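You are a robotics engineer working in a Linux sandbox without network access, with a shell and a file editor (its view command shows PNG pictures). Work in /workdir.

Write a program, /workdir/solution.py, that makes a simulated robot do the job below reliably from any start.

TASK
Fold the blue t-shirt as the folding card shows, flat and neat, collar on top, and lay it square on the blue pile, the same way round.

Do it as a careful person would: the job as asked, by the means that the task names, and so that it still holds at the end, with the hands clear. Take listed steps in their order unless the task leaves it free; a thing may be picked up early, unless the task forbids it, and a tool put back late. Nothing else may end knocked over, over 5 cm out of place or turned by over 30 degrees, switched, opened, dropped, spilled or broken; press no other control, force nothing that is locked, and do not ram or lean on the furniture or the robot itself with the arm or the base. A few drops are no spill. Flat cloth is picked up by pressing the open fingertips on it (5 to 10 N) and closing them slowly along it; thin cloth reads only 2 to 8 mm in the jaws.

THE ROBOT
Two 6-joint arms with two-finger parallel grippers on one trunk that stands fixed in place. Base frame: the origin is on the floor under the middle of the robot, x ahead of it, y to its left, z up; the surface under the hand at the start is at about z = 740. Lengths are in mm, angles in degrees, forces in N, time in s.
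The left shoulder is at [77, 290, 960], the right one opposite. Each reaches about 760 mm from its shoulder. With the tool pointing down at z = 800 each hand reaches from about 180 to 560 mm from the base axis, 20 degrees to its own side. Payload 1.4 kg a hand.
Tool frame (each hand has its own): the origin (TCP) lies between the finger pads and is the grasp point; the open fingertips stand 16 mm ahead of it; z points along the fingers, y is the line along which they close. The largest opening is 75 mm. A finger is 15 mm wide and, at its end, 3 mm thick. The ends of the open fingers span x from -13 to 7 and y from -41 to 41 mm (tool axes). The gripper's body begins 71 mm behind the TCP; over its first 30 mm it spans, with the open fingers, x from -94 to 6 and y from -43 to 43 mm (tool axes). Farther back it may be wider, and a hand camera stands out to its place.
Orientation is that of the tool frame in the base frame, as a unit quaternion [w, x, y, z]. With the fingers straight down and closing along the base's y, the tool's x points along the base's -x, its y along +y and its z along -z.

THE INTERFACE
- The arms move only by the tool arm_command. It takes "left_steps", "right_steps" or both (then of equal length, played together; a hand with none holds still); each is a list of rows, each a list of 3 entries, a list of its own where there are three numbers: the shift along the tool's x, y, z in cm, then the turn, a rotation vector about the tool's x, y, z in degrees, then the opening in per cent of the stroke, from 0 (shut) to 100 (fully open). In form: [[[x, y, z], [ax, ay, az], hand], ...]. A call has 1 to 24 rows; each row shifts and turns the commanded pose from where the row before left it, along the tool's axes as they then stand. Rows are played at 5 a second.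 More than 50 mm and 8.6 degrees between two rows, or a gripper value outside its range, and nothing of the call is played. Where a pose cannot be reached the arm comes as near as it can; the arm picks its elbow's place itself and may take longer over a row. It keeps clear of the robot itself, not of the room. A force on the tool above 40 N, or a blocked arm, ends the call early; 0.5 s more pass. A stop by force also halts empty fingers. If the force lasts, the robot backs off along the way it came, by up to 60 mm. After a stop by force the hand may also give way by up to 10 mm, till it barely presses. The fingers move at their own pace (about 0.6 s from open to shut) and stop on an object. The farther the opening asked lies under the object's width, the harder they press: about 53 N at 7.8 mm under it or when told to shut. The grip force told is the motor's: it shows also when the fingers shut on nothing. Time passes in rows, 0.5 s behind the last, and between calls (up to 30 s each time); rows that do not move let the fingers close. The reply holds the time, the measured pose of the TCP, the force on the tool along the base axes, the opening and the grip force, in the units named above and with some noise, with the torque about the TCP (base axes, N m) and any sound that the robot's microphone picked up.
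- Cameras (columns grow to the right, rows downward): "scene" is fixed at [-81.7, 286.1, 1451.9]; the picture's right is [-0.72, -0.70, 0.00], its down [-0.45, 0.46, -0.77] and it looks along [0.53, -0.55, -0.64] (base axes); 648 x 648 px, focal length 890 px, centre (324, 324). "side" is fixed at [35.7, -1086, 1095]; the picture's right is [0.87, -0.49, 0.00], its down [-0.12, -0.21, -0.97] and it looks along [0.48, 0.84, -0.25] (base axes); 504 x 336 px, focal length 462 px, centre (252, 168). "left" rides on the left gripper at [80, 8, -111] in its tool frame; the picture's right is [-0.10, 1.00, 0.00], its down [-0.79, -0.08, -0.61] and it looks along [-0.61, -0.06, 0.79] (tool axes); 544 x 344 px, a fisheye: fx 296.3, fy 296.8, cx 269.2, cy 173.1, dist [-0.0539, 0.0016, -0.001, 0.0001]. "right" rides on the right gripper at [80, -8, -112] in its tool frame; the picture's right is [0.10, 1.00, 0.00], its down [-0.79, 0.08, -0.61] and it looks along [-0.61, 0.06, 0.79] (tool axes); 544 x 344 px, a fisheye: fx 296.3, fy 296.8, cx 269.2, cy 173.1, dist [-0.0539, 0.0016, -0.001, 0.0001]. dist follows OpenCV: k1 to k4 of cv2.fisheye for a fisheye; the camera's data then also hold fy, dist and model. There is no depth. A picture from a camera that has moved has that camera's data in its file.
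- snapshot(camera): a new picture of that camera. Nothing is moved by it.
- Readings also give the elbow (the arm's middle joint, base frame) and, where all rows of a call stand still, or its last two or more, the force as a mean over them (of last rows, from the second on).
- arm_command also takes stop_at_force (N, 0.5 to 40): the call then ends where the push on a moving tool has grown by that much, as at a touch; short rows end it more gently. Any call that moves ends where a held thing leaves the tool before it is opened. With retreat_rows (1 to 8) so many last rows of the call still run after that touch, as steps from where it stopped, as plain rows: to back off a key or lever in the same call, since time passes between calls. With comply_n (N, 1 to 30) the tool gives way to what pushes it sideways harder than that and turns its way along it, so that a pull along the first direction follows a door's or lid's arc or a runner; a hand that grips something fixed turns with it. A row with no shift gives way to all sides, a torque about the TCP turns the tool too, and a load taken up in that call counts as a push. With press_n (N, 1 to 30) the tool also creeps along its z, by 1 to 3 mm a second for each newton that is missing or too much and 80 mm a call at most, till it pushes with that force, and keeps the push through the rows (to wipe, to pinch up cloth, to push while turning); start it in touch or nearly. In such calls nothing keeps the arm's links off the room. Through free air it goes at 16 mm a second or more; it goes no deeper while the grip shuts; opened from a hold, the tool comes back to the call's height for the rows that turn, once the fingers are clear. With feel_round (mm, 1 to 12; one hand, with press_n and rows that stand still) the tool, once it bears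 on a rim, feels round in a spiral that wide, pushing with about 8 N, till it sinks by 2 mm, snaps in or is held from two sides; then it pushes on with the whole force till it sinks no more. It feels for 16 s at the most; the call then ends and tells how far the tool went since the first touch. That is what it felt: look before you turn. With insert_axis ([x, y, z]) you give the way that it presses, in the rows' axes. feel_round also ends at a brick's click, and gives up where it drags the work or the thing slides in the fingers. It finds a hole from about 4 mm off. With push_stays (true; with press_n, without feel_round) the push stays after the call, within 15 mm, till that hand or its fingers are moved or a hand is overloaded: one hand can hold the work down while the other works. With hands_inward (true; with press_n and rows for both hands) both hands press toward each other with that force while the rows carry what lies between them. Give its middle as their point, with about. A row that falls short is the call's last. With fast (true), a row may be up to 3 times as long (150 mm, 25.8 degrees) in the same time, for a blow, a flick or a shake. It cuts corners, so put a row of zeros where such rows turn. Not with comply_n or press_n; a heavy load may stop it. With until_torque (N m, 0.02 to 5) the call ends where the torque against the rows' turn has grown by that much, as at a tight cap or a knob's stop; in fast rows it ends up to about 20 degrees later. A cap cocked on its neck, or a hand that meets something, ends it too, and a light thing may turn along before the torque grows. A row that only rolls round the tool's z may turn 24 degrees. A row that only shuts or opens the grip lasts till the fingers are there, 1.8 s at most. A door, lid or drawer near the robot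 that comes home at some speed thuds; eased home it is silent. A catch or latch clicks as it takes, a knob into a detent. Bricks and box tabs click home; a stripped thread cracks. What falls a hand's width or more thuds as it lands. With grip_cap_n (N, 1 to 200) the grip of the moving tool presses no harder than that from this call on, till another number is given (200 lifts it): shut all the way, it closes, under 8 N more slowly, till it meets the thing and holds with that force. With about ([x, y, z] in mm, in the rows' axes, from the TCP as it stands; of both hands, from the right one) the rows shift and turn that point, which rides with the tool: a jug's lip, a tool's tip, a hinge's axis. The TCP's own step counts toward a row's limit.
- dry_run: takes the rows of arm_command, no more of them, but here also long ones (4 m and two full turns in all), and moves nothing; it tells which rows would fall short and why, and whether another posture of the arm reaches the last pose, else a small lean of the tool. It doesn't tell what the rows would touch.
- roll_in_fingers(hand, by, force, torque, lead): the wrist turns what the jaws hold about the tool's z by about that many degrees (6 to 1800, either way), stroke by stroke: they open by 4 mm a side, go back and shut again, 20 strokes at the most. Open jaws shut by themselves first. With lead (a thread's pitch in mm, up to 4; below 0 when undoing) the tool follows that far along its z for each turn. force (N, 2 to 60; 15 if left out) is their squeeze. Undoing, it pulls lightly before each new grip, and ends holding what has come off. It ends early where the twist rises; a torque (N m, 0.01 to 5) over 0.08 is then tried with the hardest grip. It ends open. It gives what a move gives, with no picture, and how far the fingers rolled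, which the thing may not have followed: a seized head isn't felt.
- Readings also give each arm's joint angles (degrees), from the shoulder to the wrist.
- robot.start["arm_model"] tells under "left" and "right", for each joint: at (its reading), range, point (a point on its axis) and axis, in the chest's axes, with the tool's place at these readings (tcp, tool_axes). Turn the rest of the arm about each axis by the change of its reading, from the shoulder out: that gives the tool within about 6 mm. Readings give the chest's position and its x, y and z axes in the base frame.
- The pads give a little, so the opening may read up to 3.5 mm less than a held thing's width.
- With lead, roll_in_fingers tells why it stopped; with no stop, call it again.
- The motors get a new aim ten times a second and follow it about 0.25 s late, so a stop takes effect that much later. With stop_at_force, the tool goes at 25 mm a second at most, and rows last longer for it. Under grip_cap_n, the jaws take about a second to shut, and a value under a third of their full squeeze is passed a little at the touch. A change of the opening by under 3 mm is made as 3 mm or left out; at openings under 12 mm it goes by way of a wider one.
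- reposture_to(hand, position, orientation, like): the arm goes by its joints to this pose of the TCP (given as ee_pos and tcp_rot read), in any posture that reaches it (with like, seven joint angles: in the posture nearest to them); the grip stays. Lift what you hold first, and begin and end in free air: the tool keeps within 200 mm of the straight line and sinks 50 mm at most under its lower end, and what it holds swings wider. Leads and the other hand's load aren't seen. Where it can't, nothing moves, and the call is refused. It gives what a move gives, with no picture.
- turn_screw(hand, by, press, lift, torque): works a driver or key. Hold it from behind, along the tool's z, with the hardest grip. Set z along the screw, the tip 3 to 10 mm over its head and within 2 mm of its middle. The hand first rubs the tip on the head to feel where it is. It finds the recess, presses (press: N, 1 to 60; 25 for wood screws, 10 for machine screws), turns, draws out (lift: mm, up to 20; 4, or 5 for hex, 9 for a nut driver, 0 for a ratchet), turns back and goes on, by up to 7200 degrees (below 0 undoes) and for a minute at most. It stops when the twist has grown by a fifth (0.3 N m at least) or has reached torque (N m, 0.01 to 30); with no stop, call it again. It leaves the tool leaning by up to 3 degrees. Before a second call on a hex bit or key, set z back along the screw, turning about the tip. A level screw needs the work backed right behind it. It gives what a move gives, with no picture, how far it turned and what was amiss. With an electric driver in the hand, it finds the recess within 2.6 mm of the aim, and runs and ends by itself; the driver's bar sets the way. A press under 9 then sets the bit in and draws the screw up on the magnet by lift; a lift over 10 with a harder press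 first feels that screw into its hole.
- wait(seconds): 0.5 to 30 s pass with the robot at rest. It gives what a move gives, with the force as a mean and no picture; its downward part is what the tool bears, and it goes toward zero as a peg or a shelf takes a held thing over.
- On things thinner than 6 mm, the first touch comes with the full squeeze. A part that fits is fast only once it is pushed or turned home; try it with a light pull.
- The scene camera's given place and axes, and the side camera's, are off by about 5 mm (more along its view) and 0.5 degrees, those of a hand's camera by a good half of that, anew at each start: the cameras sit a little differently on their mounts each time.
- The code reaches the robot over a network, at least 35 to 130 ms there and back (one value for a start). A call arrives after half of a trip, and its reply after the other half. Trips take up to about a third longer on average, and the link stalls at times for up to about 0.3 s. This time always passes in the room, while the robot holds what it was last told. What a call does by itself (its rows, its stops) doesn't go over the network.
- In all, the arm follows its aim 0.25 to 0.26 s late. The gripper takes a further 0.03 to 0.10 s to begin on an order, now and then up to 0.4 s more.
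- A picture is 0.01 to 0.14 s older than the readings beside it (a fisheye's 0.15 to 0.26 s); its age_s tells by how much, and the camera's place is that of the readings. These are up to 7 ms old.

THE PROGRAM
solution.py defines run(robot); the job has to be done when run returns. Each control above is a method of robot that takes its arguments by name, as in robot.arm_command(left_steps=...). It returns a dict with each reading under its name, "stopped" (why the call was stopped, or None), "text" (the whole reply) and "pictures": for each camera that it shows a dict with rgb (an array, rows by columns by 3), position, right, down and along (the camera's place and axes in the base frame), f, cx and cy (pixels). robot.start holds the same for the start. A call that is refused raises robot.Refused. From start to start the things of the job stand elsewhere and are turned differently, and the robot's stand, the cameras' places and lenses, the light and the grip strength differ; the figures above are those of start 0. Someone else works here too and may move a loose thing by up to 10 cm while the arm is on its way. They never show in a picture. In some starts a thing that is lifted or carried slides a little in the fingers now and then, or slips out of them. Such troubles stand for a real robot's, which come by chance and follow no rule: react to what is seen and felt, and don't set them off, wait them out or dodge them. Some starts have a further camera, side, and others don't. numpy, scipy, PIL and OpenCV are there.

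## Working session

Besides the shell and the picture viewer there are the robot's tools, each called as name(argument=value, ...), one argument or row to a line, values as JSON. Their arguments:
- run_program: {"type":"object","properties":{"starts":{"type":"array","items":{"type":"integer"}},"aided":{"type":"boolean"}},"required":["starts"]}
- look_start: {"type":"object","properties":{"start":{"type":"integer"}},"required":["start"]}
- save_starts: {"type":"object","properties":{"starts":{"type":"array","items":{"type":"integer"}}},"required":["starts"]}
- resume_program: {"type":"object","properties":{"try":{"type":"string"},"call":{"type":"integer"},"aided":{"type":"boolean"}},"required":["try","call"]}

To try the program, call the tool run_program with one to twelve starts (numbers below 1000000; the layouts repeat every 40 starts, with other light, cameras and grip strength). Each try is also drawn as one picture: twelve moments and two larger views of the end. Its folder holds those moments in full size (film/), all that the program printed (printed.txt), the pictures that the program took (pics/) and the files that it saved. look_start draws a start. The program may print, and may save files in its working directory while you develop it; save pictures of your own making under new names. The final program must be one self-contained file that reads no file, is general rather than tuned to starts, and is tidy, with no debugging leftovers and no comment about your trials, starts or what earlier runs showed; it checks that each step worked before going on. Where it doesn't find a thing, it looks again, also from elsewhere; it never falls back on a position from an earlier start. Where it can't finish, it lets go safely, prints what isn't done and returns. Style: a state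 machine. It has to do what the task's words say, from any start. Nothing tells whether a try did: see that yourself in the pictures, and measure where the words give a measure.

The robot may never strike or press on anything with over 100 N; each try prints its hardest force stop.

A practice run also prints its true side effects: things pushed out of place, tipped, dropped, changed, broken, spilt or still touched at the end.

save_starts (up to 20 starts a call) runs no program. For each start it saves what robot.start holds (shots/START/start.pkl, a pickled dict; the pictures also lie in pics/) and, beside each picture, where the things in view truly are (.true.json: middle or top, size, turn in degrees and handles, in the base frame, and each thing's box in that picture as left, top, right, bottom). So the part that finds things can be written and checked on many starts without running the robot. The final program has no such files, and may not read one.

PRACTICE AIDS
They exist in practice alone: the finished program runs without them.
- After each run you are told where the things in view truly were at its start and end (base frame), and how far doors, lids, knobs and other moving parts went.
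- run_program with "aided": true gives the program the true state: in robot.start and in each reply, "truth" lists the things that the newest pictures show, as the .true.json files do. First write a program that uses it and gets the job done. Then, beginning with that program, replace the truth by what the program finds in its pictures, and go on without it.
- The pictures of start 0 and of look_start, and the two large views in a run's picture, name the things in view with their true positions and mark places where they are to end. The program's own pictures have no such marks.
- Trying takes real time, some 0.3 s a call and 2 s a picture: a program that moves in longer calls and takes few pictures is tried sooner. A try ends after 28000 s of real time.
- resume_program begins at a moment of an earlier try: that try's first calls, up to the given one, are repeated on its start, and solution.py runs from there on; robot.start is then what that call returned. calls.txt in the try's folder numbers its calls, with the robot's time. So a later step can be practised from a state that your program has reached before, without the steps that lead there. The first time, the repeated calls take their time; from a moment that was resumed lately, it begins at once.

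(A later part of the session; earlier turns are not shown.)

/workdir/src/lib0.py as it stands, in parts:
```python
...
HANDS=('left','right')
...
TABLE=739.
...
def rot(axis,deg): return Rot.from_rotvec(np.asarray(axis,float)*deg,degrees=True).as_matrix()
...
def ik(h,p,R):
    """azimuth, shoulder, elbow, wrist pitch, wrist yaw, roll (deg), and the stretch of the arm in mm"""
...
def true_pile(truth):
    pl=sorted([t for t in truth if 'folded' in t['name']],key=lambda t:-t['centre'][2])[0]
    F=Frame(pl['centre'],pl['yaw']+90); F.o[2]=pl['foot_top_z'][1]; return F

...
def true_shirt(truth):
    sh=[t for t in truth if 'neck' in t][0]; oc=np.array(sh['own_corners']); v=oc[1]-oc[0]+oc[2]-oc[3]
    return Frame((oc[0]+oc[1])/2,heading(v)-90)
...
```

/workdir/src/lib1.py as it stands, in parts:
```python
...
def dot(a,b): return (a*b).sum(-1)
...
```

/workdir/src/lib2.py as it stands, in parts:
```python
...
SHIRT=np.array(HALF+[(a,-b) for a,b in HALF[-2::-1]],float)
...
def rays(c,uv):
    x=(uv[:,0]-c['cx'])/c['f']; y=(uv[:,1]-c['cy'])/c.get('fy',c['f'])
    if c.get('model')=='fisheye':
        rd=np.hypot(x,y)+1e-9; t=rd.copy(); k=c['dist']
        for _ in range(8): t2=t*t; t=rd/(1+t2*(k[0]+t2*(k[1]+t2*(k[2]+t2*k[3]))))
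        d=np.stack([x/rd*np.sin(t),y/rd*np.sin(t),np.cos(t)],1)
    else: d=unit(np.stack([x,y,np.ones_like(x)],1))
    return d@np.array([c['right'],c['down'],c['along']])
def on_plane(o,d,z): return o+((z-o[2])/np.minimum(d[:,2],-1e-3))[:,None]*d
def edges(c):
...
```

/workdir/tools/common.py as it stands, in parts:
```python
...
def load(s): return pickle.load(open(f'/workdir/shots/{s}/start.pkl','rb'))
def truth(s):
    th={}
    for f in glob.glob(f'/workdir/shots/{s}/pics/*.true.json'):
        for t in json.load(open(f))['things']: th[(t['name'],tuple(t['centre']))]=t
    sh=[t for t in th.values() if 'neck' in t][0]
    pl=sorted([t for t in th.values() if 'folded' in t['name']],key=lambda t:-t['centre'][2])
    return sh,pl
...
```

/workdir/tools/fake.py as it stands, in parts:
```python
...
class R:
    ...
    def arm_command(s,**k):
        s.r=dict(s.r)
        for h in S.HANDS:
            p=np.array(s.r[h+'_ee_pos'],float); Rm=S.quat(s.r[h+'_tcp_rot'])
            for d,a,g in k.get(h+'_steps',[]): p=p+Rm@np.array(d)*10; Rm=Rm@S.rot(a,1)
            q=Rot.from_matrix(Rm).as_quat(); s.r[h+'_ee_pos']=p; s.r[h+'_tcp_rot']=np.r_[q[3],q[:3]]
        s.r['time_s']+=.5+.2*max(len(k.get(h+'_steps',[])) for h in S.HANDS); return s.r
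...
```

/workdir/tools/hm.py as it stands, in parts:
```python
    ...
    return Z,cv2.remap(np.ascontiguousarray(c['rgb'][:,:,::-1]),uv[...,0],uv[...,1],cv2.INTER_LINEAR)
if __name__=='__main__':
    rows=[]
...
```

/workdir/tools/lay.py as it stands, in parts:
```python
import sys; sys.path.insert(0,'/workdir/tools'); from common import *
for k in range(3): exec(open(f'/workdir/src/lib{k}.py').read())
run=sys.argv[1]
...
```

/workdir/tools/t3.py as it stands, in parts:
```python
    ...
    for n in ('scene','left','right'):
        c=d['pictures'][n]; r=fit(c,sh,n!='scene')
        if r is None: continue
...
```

View /workdir/v/a.png

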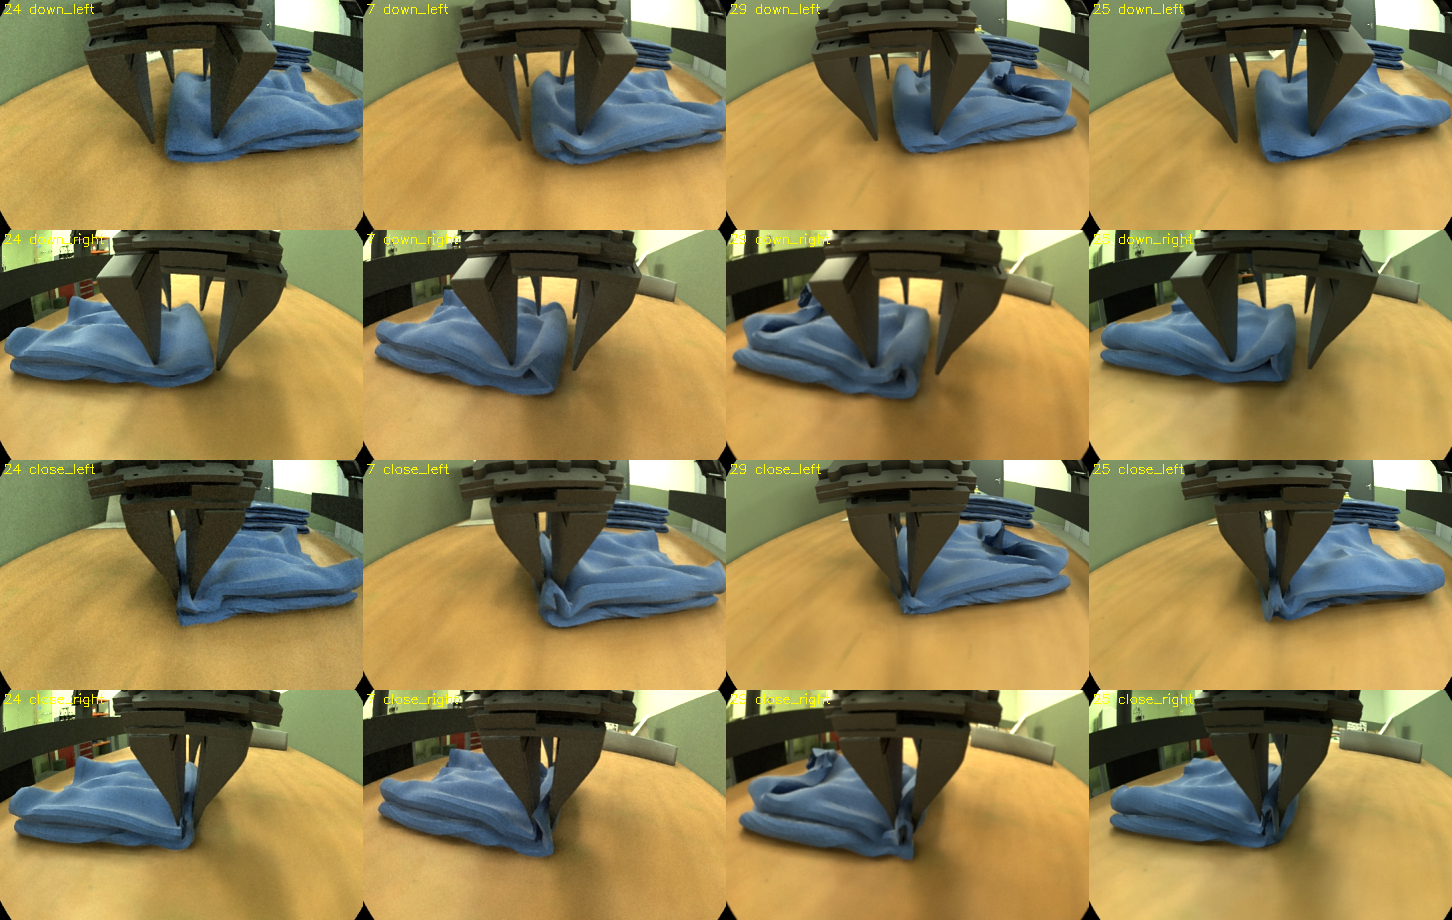

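```bash
cd /workdir; cat tools/t3.py | head -40; python - <<'E'
import pickle
r=pickle.load(open('/workdir/shots/3/start.pkl','rb')); print([k for k in r]); print({k:(v if k!='rgb' else v.shape) for k,v in r['pictures']['left'].items()}); print({k:(v if k!='rgb' else v.shape) for k,v in r['pictures']['scene'].items()})
E
cat > tools/scenes.py <<'E'
import sys; sys.path.insert(0,'/workdir/tools'); from common import *
ims=[cv2.putText(cv2.resize(load(s)['pictures']['scene']['rgb'][:,:,::-1],(200,200),interpolation=cv2.INTER_AREA),str(s),(3,14),0,.5,(0,255,255),1) for s in range(40)]
cv2.imwrite('/workdir/v/a.png',np.vstack([np.hstack(ims[i:i+8]) for i in range(0,40,8)]))
E
python tools/scenes.py
```

```text
from common import *
from scipy.optimize import least_squares
from scipy.spatial.transform import Rotation as Rot
from scipy.spatial import cKDTree
HALF=[(0,166.5),(265,167),(251,206),(254,211),(341,256),(348,253),(378,208),(402,167),(418,125),(437,70),(451,54),(440,32),(435,0)]
OUT=np.array(HALF+[(a,-b) for a,b in HALF[-2::-1]],float)
def dense(poly,step=1.):
    P=[];N=[]
    for a,b in zip(poly,np.roll(poly,-1,0)):
        L=np.linalg.norm(b-a); n=max(1,int(L/step)); t=(np.arange(n)+.5)/n
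        P.append(a+t[:,None]*(b-a)); d=(b-a)/L; N.append(np.tile([-d[1],d[0]],(n,1)))
    return np.vstack(P),np.vstack(N)
TP,TN=dense(OUT); tree=cKDTree(TP)
def rays(c,uv):
    x=(uv[:,0]-c['cx'])/c['f']; y=(uv[:,1]-c['cy'])/c.get('fy',c['f'])
    if c.get('model')=='fisheye':
        rd=np.hypot(x,y)+1e-9; t=rd.copy(); k=c['dist']
        for _ in range(8): t2=t*t; t=rd/(1+t2*(k[0]+t2*(k[1]+t2*(k[2]+t2*k[3]))))
        d=np.stack([x/rd*np.sin(t),y/rd*np.sin(t),np.cos(t)],1)
    else: d=np.stack([x,y,np.ones_like(x)],1); d/=np.linalg.norm(d,axis=1)[:,None]
    return d@np.array([c['right'],c['down'],c['along']])
def edges(c):
    im=cv2.GaussianBlur(c['rgb'].astype(np.float32),(0,0),0.8)+4
    q=np.log(im[...,2]/im[...,0])
    blue=(q>0.2)&(im[...,2]>22); wood=(q<-0.55)&(im[...,0]>1.08*im[...,1])
    nb=cv2.dilate(blue.astype(np.uint8),np.ones((7,7)))>0; nw=cv2.dilate(wood.astype(np.uint8),np.ones((7,7)))>0
    d=im[...,2]-im[...,0]; lvl=-0.25*0
    def loc(m): 
        m=m.astype(np.float32); return cv2.blur(d*m,(11,11))/(cv2.blur(m,(11,11))+1e-6)
    e=d-(loc(cv2.erode(blue.astype(np.uint8),np.ones((3,3))))+loc(cv2.erode(wood.astype(np.uint8),np.ones((3,3)))))/2; ok=nb&nw
    pts=[]
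    for ax in (0,1):
        a=e[:-1,:-1]; b=e[1:,:-1] if ax==0 else e[:-1,1:]
        i,j=np.nonzero((a*b<0)&ok[:-1,:-1]&(abs(a-b)>4)); t=a[i,j]/(a[i,j]-b[i,j])
        pts.append(np.stack([j+t*(ax==1),i+t*(ax==0)],1))
    return np.vstack(pts)
def fit(c,sh,hand):
    o,u,v=shirt_frame(sh); uv=edges(c); D=rays(c,uv)
    def plane(x):
        d=Rot.from_rotvec(x[3:],degrees=True).apply(D); p=c['position']+x[:3]
['stopped', 'text', 'time_s', 'left_ee_pos', 'left_tcp_rot', 'left_ft_force', 'left_moment', 'left_finger_gap', 'left_finger_force', 'left_joint angles', 'left_elbow', 'right_ee_pos', 'right_tcp_rot', 'right_ft_force', 'right_moment', 'right_finger_gap', 'right_finger_force', 'right_joint angles', 'right_elbow', 'chest position', 'chest axes', 'pictures', 'arm_model']
{'position': array([ 259.1,  213.2, 1084.4]), 'right': array([ 0.1027,  0.9947, -0.0089]), 'down': array([ 0.7877, -0.0759,  0.6113]), 'along': array([ 0.6074, -0.0698, -0.7913]), 'f': 296.3, 'cx': 269.2, 'cy': 173.1, 'fy': 296.8, 'dist': array([-0.0539,  0.0016, -0.001 ,  0.0001]), 'model': 'fisheye', 'age_s': 0.229, 'rgb': (344, 544, 3)}
{'position': array([ 292.2, -865. , 1566. ]), 'right': array([ 0.969 , -0.2472,  0.    ]), 'down': array([-0.183 , -0.7175, -0.6721]), 'along': array([ 0.1661,  0.6512, -0.7405]), 'f': 691.7, 'cx': 324.0, 'cy': 324.0, 'age_s': 0.038, 'rgb': (648, 648, 3)}
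```

View /workdir/v/a.png

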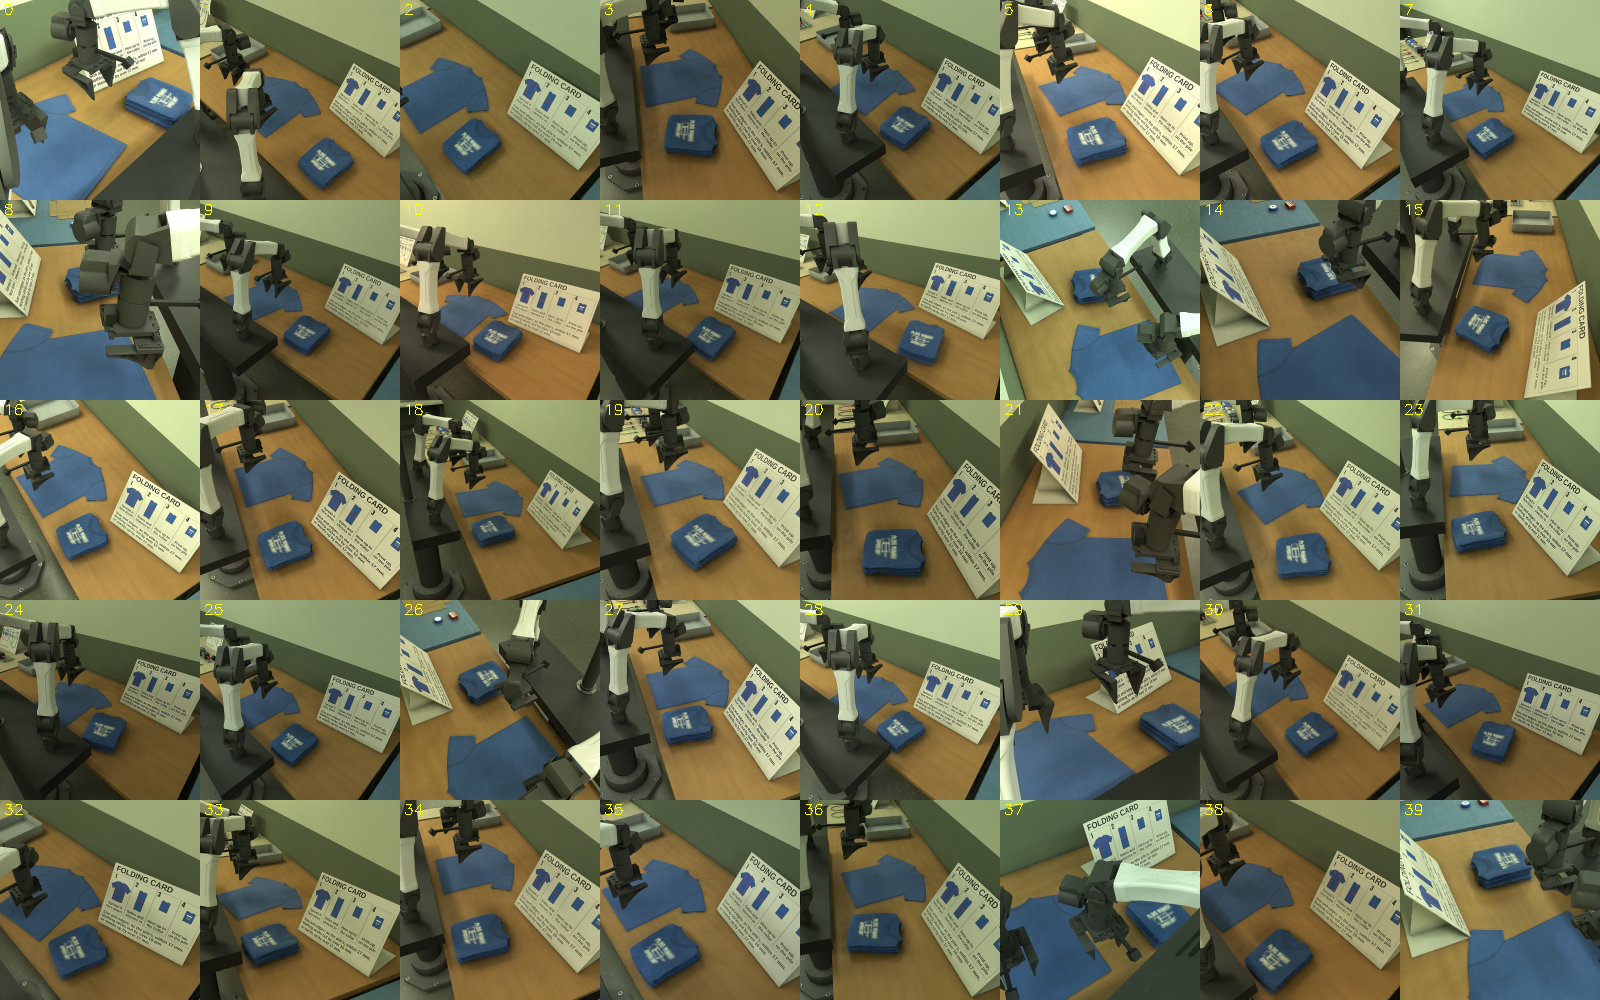

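```bash
cd /workdir; cat > tools/t9.py <<'E'
import sys; sys.path.insert(0,'/workdir/tools'); from common import *
for k in range(3): exec(open(f'/workdir/src/lib{k}.py').read())
def sdist(poly,Q):
    a=poly; d=np.roll(poly,-1,0)-a; r=Q[:,None]-a; t=np.clip(dot(r,d)/dot(d,d),0,1); dist=np.linalg.norm(r-t[...,None]*d,axis=-1).min(1)
    cross=((a[:,1]>Q[:,None,1])!=(a[:,1]+d[:,1]>Q[:,None,1]))&(r[...,0]<r[...,1]*d[:,0]/np.where(d[:,1]==0,1e-9,d[:,1]))
    return np.where(cross.sum(1)%2,-dist,dist)
CAM={'left':np.array([80,8,-111.]),'right':np.array([80,-8,-112.])}
def tool(c,h):
    s=1 if h=='left' else -1; M=np.array([[-.10*s,1,0],[-.79,-.08*s,-.61],[-.61,-.06*s,.79]]); R=Rot.from_matrix(np.array([c['right'],c['down'],c['along']]).T@M).as_matrix()
    return c['position']-R@CAM[h],R
def camfit(c,h,F):
    D=rays(c,edges(c)); D=D[::max(1,len(D)//400)]; p,R=tool(c,h)
    def res(x,D):
        E=rot(x[3:],1); o=p+x[:3]+E@(c['position']-p); d=D@E.T
        return np.minimum(*[sdist(SHIRT,(on_plane(o,d,TABLE+z)-F.o)@np.c_[F.u,F.v]) for z in(1,5)])
    x=np.zeros(6)
    for gate in(45,30,15,8,5):
        k=abs(res(x,D))<gate; s=least_squares(lambda x:np.r_[res(x,D[k])/2,x/[8,8,8,5,5,5]],x,loss='soft_l1'); x=s.x
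    sd=np.sqrt(np.diag(np.linalg.inv(s.jac.T@s.jac))); q=ik(h,p,R)[0]
    return 'n%3d rms %.1f dp %s rot %s tool %s sd %s q %s'%(k.sum(),res(x,D[k]).std(),x[:3].round(0),x[3:],R.T@x[3:],sd.round(0),q.round(0))
if __name__=='__main__':
  for s in (3,17,24,25,28,7):
    r=load(s); F=true_shirt([truth(s)[0]])
    for h in HANDS:
        print(s,h[0],'start',camfit(r['pictures'][h],h,F).replace('. ',' '))
        if h=='right':
          for run in('014',):
            f=sorted(glob.glob(f'/workdir/runs/{run}_start{s}/p_hover_right_*.pkl'))[:1]
            if f: print(s,h[0],'hover',camfit(pickle.load(open(f[0],'rb')),h,F).replace('. ',' '))
E
python tools/t9.py; ls runs/007_start4 runs/007_start4/pics | head -60 | tr '\n' ' '
```

```text
3 l start n414 rms 1.4 dp [-1  2 11.] rot [2.5 1.9 1.9] tool [-2.5  1.8 -1.9] sd [1 1 0 0 0 0.] q [-16  14  90  76  -1 -16.]
3 r start n306 rms 1.1 dp [-1 -4  5.] rot [0.7 1  2.4] tool [-0.7  1  -2.4] sd [1 1 1 0 0 0.] q [40  9 86 85  1 40.]
3 r hover n259 rms 1.5 dp [ 2 -5 -1.] rot [ 1.3 -0.3  3 ] tool [-1.4 -0.1 -2.9] sd [1 0 1 0 1 0.] q [10 66 47 65 -0 20.]
17 l start n399 rms 1.1 dp [-1 -1  3.] rot [ 2.3 -1.9 -2.6] tool [-2.3 -1.9  2.6] sd [1 1 0 0 0 0.] q [-30  14  88  77  -1 -30.]
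17 r start n352 rms 0.9 dp [0 3 6.] rot [-1.2  0.8  2.3] tool [ 1.2  0.9 -2.3] sd [1 1 1 0 0 0.] q [41 11 90 79  1 40.]
17 r hover n692 rms 1.8 dp [ 1 -1 -1.] rot [0.2 0.7 3.1] tool [-0.1  0.7 -3.1] sd [0 0 0 0 0 0.] q [10 68 44 66 -1 20.]
24 l start n402 rms 1.5 dp [2 1 4.] rot [ 1.1 -1   5.8] tool [-1.1 -1.1 -5.8] sd [1 0 1 0 0 0.] q [-21  20  87  72  -1 -20.]
24 r start n277 rms 1.4 dp [-3  7  2.] rot [-0.1 -1.6 -7.1] tool [ 0  -1.6  7.1] sd [1 1 1 0 0 0.] q [33 19 83 78  1 32.]
24 r hover n464 rms 1.0 dp [ 18  -0 -21.] rot [ 2.2 -9.1 -2.7] tool [-5.3 -7.6  3.1] sd [2 1 2 1 1 0.] q [ 7 69 43 64 -2 30.]
25 l start n369 rms 1.3 dp [-1 -1  6.] rot [ 0.8 -1.1  0.5] tool [-0.8 -1.1 -0.5] sd [1 1 1 0 0 0.] q [-30  15  82  84  -1 -30.]
25 r start n322 rms 1.3 dp [-3 -4  2.] rot [0  0.9 1.5] tool [-0   0.9 -1.5] sd [1 1 1 0 0 0.] q [31 15 89 76  1 30.]
25 r hover n669 rms 1.6 dp [-0 -0 -1.] rot [0.3 0.8 2.3] tool [-0.4  0.8 -2.2] sd [0 0 1 0 0 0.] q [12 66 48 61 -2 22.]
28 l start n465 rms 1.4 dp [1 3 6.] rot [ 2.4 -0.9 -0.2] tool [-2.4 -0.9  0.2] sd [1 0 1 0 0 0.] q [-26   6  97  77   0 -26.]
28 r start n380 rms 1.1 dp [-4  0  9.] rot [-2  -0.4  0.4] tool [ 2  -0.3 -0.4] sd [1 1 0 0 0 0.] q [33 18 83 79 -0 32.]
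28 r hover n682 rms 1.7 dp [-2  1  4.] rot [-1.4  0.3  1.2] tool [ 1.4  0.1 -1.2] sd [0 0 1 0 0 0.] q [ 8 69 43 67 -1 16.]
7 l start n404 rms 1.2 dp [-6  2  8.] rot [ 1.6 -1.1  3.8] tool [-1.7 -1.1 -3.8] sd [1 1 0 0 0 0.] q [-26   7  92  80   1 -26.]
7 r start n312 rms 1.5 dp [-1 -5  4.] rot [-0.1  0.9  4 ] tool [ 0.1  1  -4 ] sd [1 0 1 0 0 0.] q [21 21 86 73  1 21.]
7 r hover n654 rms 1.5 dp [-2 -3 -1.] rot [0.2 1.1 4.7] tool [-0.2  1.1 -4.7] sd [0 0 0 0 0 0.] q [10 69 42 66 -1 23.]
runs/007_start4: calls.txt cmd_001.pkl cmd_002.pkl cmd_003.pkl cmd_004.pkl cmd_005.pkl cmd_006.pkl cmd_007.pkl cmd_008.pkl cmd_009.pkl cmd_010.pkl cmd_011.pkl cmd_012.pkl cmd_013.pkl cmd_014.pkl cmd_015.pkl cmd_016.pkl cmd_017.pkl cmd_018.pkl cmd_019.pkl cmd_020.pkl cmd_021.pkl cmd_022.pkl cmd_023.pkl cmd_024.pkl cmd_025.pkl cmd_026.pkl cmd_027.pkl cmd_028.pkl cmd_029.pkl cmd_030.pkl cmd_031.pkl cmd_032.pkl cmd_033.pkl cmd_034.pkl cmd_035.pkl cmd_036.pkl cmd_037.pkl cmd_038.pkl cmd_039.pkl cmd_040.pkl cmd_041.pkl cmd_042.pkl cmd_043.pkl cmd_044.pkl cmd_045.pkl cmd_046.pkl cmd_047.pkl cmd_048.pkl cmd_049.pkl cmd_050.pkl cmd_051.pkl cmd_052.pkl cmd_053.pkl cmd_054.pkl cmd_055.pkl cmd_056.pkl cmd_057.pkl cmd_058.pkl 
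```

```bash
cd /workdir; for s in 31 33 35; do grep '^pulled\|^sleeve\|^sides\|^up' runs/015_start$s/log.txt | cut -c1-175; done; python - <<'E'
import sys; sys.path.insert(0,'/workdir/tools'); from common import *
exec(open('/workdir/src/lib0.py').read())
o=[]
for s in range(40):
    pl=truth(s)[1]; P=true_pile(pl)
    if len(pl)==3: o.append([f for t in pl[1:] for f in ((np.array(t['centre'])-P.o)@P.u,(np.array(t['centre'])-P.o)@P.v,t['yaw']+90-P.ang)])
print(np.mean(o,0),np.std(o,0))
E
CROP=0,1,0,1 python tools/pv.py v/a.png 300 015 "31 33 35" pulled hover_left:0 hover_right:0
```

```text
pulled own [[-188, -158, 3], [-195, 174, 2], [149, 269, 4], [162, -233, 3]] neck [243, 20, 3] corners [[-188, -158], [162, -233], [149, 269], [-195, 174]] top 747.0
pulled to [8.5 8.5 0. ] 1.3780679191472274
sleeve -1 right 685.0910842391669
sleeve 1 left 585.3353914509779
sides own [[-205, -73, 9], [-211, 97, 7], [134, -25, 18], [144, 44, 13]] neck [221, 3, 3] corners [[-204, -99], [210, -97], [209, 99], [-208, 117]] top 765.0
up own [[89, -65, 36], [94, 75, 18], [16, -30, 17], [26, 41, 11]] neck [101, 1, 3] corners [[-92, -100], [91, -100], [89, 99], [-100, 100]] top 798.0
pulled own [[-188, -108, 3], [-188, 225, 3], [158, 312, 4], [158, -194, 4]] neck [246, 59, 3] corners [[-188, -108], [158, -194], [158, 312], [-188, 225]] top 748.0
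pulled to [ 0. 60.  0.] 0.0
sleeve -1 left 669.4210564009629
sleeve 1 left 516.502431801215
sides own [[-214, -33, 9], [-189, 134, 19], [148, -28, 16], [114, 73, 17]] neck [215, 5, 3] corners [[-214, -87], [215, -73], [202, 106], [-185, 145]] top 772.0
up own [[95, 15, 20], [93, 50, 24], [23, -34, 11], [-1, 73, 12]] neck [94, -2, 3] corners [[-100, -80], [89, -79], [86, 100], [-106, 97]] top 795.0
pulled own [[-191, -168, 3], [-181, 164, 3], [167, 240, 3], [153, -264, 3]] neck [248, -14, 3] corners [[153, -264], [167, 240], [-181, 164], [-191, -168]] top 747.0
pulled to [14.  -2.5  0. ] -1.64946992834129
sleeve -1 right 692.3739355452068
sleeve 1 left 598.5205213693556
sides own [[-201, -98, 8], [-211, 75, 7], [129, -45, 20], [111, 26, 16]] neck [223, 0, 3] corners [[-191, -134], [219, -88], [212, 87], [-210, 94]] top 765.0
up own [[83, -91, 27], [88, 104, 3], [8, -44, 17], [-9, 28, 14]] neck [104, 3, 3] corners [[-98, -98], [82, -114], [83, 127], [-108, 95]] top 785.0
[11.6 -1.2  1.1  5.1  3.3 -1.4] [1.5 3.4 0.3 1.7 3.  0.5]
```

View /workdir/v/a.png

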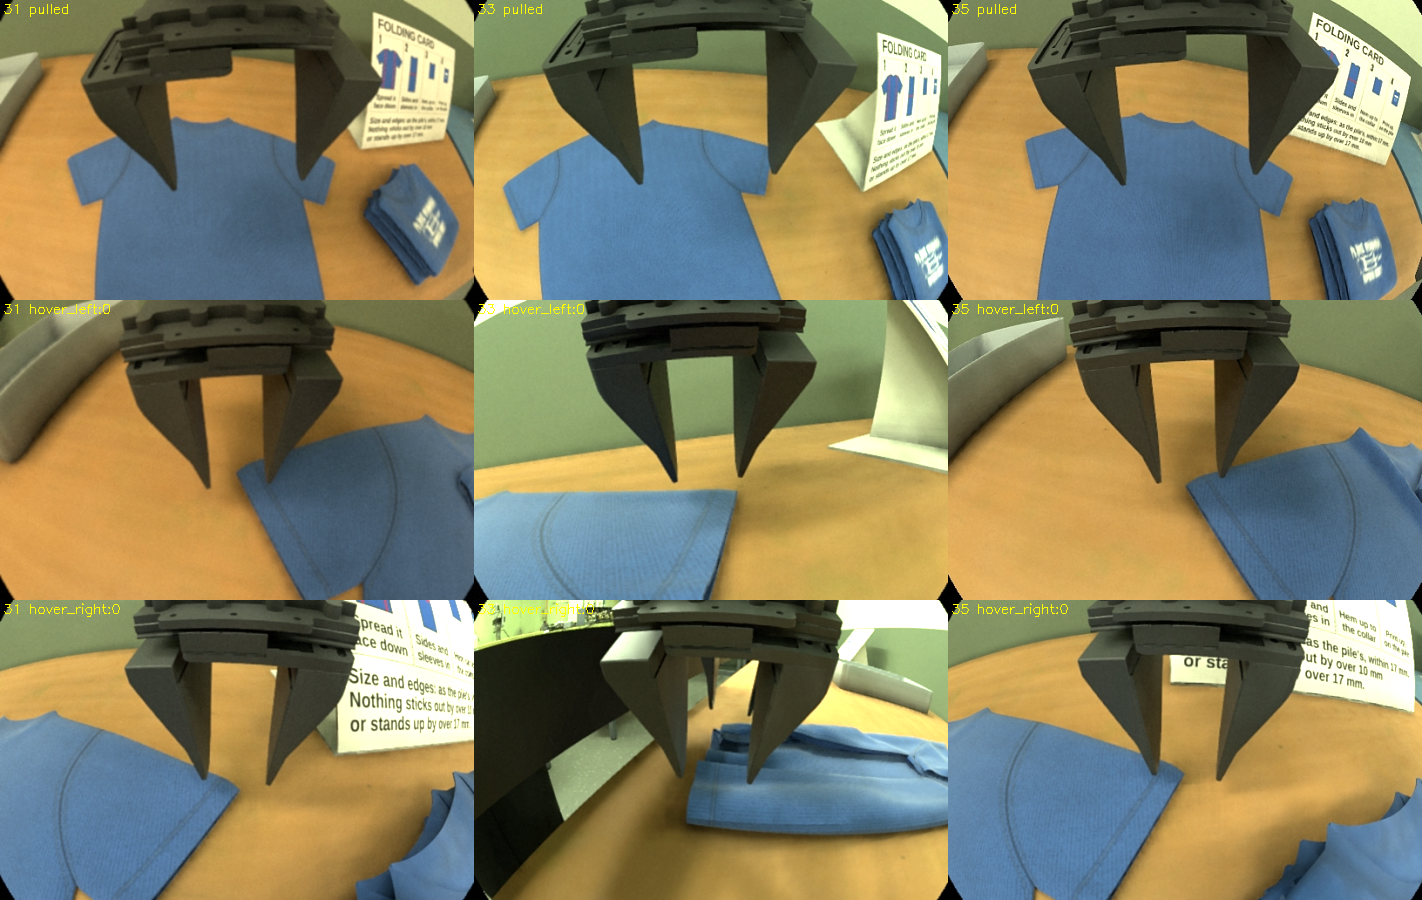

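```bash
cd /workdir; head -12 runs/015_start33/log.txt | cut -c1-260; echo; head -9 runs/015_start31/log.txt | cut -c1-260
```

```text
shove {'left': array([-56.4, -17.5,  -6. ]), 'right': array([71.6,  0. ,  0. ])}
#1 transit t3.0 real4 | l [210 246 824] e[-2 0 5] r[-1 0 2] F[0 1 2] g60.0 | r [263 -6 830] e[ 2 -1 10] r[ 0 -0 -2] F[ 1 -0 2] g60.0 
#2 down t3.8 real5 | l [212 246 816] e[-7 5 65] r[1 1 1] F[-0 1 2] g60.0 | r [262 -6 805] e[ 3 1 55] r[ 0 -0 -1] F[-0 0 1] g60.0 
    ['left hand out of reach, approached as far as the arm can: row 1 (row 1: the arm would meet the other arm; short by 35.0 mm and 0.0 degrees)', 'right hand out of reach, approached as far as the arm can: row 1 (row 1: the arm would meet the other arm; shor
   RESYNC
#3 slide t4.8 real8 | l [213 245 815] e[-4 64 64] r[2 2 4] F[ 1 -1 1] g60.0 | r [261 -8 778] e[ 2 58 26] r[-0 -0 -1] F[1 0 1] g60.0 
    ['left hand out of reach, approached as far as the arm can: row 1 (row 1: the arm would meet the other arm; short by 32.0 mm and 2.0 degrees)']
   RESYNC
#4 up t5.6 real23 | l [211 241 810] e[ -1 54 -17] r[1 1 3] F[0 0 1] g60.0 | r [255 -42 765] e[ -6 23 -63] r[-2 2 -0] F[ 2 3 -2] g60.0 
    ['left hand out of reach, approached as far as the arm can: row 1 (row 1: the arm would meet the other arm; short by 27.0 mm and 2.0 degrees)']
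   RESYNC
#5 transit t8.6 real61 | r [ 297 -313 908] e[ 7 -3 -8] r[ 2 -1 2] F[-1 0 -1] g74.9 | l [375 94 984] e[ 3 2 -0] r[-1 -2 -2] F[-5 3 -2] g74.9 

shove {'left': array([-58.8,   0. ,   0. ]), 'right': array([61.2,  0. ,  0. ])}
#1 transit t2.5 real3 | l [328 248 824] e[-4 -1 4] r[0 1 2] F[ 0 -0 1] g60.0 | r [336 -18 824] e[-1 -8 4] r[-1 0 -2] F[-4 -4 0] g60.0 
#2 down t3.9 real11 | l [333 247 759] e[ 4 -1 6] r[ 1 -1 0] F[ 0 -1 2] g60.0 | r [340 -11 760] e[ 5 1 12] r[ 1 -1 -1] F[1 1 4] g60.0 
#3 slide t6.7 real68 | l [268 201 758] e[8 3 3] r[ 1 -1 -1] F[ 4 -0 6] g60.0 | r [280 -52 760] e[15 10 8] r[ 2 -2 0] F[4 3 6] g60.0 
#4 up t7.7 real81 | l [274 196 826] e[12 -3 -2] r[-1 -2 -0] F[ 0 0 -0] g60.0 | r [273 -57 821] e[ 5 4 -7] r[ 1 -1 0] F[ 1 -1 0] g60.0 
#5 transit t10.6 real84 | r [ 288 -311 909] e[-2 -1 -7] r[-0 1 1] F[-0 0 -2] g74.9 | l [405 74 988] e[ 1 -1 3] r[-0 -2 -2] F[-3 2 -0] g74.9 
pulled own [[-188, -158, 3], [-195, 174, 2], [149, 269, 4], [162, -233, 3]] neck [243, 20, 3] corners [[-188, -158], [162, -233], [149, 269], [-195, 174]] top 747.0
pulled to [8.5 8.5 0. ] 1.3780679191472274
sleeve -1 right 685.0910842391669
```

```bash
cd /workdir; cat > solution.py <<'E'
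import numpy as np
def run(robot):
    def go(tag,**k):
        r=robot.arm_command(**k)
        print(tag,r['time_s'],np.round(r['left_ee_pos']),np.round(r['right_ee_pos']),r['stopped'],[l for l in r['text'].split('\n') if not l.startswith(('left_','right_','chest','time_s','left joints','right joints'))],[k for k in r if not k.startswith(('left_','right_','chest'))])
        return r
    Z=[[0,0,0],[0,0,0],100]
    go('zero',right_steps=[Z])
    go('out',right_steps=[[[-4.5,0,0],[0,0,0],100]]*8,left_steps=[[[0,0,-.5],[0,0,0],100]]*8)
    go('zero',right_steps=[Z,Z])
    go('out',right_steps=[[[-4.5,0,0],[0,0,0],100]]*3)
    go('back',right_steps=[[[4.5,0,0],[0,0,0],100]]*3)
    go('in',right_steps=[[[0,4,0],[0,0,0],100]]*8,left_steps=[[[0,-2,0],[0,0,0],100]]*8)
    go('zero',right_steps=[Z,Z],left_steps=[Z,Z])
    go('back',right_steps=[[[0,-4,0],[0,0,0],100]]*2,left_steps=[[[0,2,0],[0,0,0],100]]*2)
    print(robot.dry_run(right_steps=[[[-4.5,0,0],[0,0,0],100]]*8)['text'])
E
```

```text
(no output)
```

run_program(
  starts=[0],
  aided=true,
)

```text
start 0: the program ran to its end; ended at 8 s after 9 calls; force stops 0; side effects: none; picture: runs/016_start0/film.png
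truly, at the start (base frame, mm): blue t-shirt middle [465.0, -4.0, 742.0], its own corners (two of the hem, then the upper outer ends) [[268.0, -211.0, 742.0], [207.0, 117.0, 742.0], [531.0, 265.0, 743.0], [625.0, -231.0, 743.0]], the middle of its top edge [664.0, 34.0, 742.0], 100% lying open; folded blue t-shirt middle [312.0, -438.0, 792.0], turned -84.0 degrees; folded blue t-shirt middle [324.0, -433.0, 771.0], turned -83.0 degrees; folded blue t-shirt middle [318.0, -431.0, 750.0], turned -85.0 degrees
truly, at the end (base frame, mm): blue t-shirt middle [465.0, -4.0, 742.0], its own corners (two of the hem, then the upper outer ends) [[268.0, -211.0, 742.0], [207.0, 117.0, 742.0], [531.0, 265.0, 743.0], [625.0, -231.0, 743.0]], the middle of its top edge [664.0, 34.0, 742.0], 100% lying open; folded blue t-shirt middle [312.0, -438.0, 792.0], turned -84.0 degrees; folded blue t-shirt middle [324.0, -433.0, 771.0], turned -83.0 degrees; folded blue t-shirt middle [318.0, -431.0, 750.0], turned -85.0 degrees
zero 0.8 [309. 120. 974.] [ 355. -170.  951.] None [] ['stopped', 'text', 'time_s', "right joints allow a turn about the tool's z of", 'truth', 'pictures']
out 2.0 [308. 120. 985.] [ 466. -165.  948.] None ['right hand out of reach, approached as far as the arm can: row 3 (row 3: joint 4 at its end (1 is at the shoulder); short by 32.0 mm and 0.0 degrees)'] ['stopped', 'text', 'time_s', 'right hand out of reach, approached as far as the arm can', "left joints allow a turn about the tool's z of", "right joints allow a turn about the tool's z of", 'truth', 'pictures']
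zero 3.0 [307. 120. 986.] [ 468. -164.  951.] None [] ['stopped', 'text', 'time_s', "right joints allow a turn about the tool's z of", 'truth', 'pictures']
out 3.9 [307. 120. 986.] [ 472. -164.  953.] None ['right hand out of reach, approached as far as the arm can: row 1 (row 1: joint 4 at its end (1 is at the shoulder); short by 43.0 mm and 0.0 degrees)'] ['stopped', 'text', 'time_s', 'right hand out of reach, approached as far as the arm can', "right joints allow a turn about the tool's z of", 'truth', 'pictures']
back 5.1 [307. 120. 986.] [ 321. -173.  946.] None [] ['stopped', 'text', 'time_s', "right joints allow a turn about the tool's z of", 'truth', 'pictures']
in 6.3 [307.  76. 989.] [323. -70. 948.] None ['left hand out of reach, approached as far as the arm can: row 3 (row 3: the arm would meet the other arm; short by 15.0 mm and 0.0 degrees)', 'right hand out of reach, approached as far as the arm can: row 3 (row 3: the arm would meet the other arm; short by 19.0 mm and 0.0 degrees)'] ['stopped', 'text', 'time_s', 'left hand out of reach, approached as far as the arm can', 'right hand out of reach, approached as far as the arm can', "left joints allow a turn about the tool's z of", "right joints allow a turn about the tool's z of", 'truth', 'pictures']
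zero 7.3 [306.  76. 989.] [321. -70. 949.] None [] ['stopped', 'text', 'time_s', "left joints allow a turn about the tool's z of", "right joints allow a turn about the tool's z of", 'truth', 'pictures']
back 8.3 [308. 113. 985.] [ 323. -146.  944.] None [] ['stopped', 'text', 'time_s', "left joints allow a turn about the tool's z of", "right joints allow a turn about the tool's z of", 'truth', 'pictures']
right hand would fall short: row 4, 5, 6, 7, 8 (row 4: joint 4 at its end (1 is at the shoulder); short by 47.0 mm and 0.0 degrees; no clear posture reaches the last pose from here)
```

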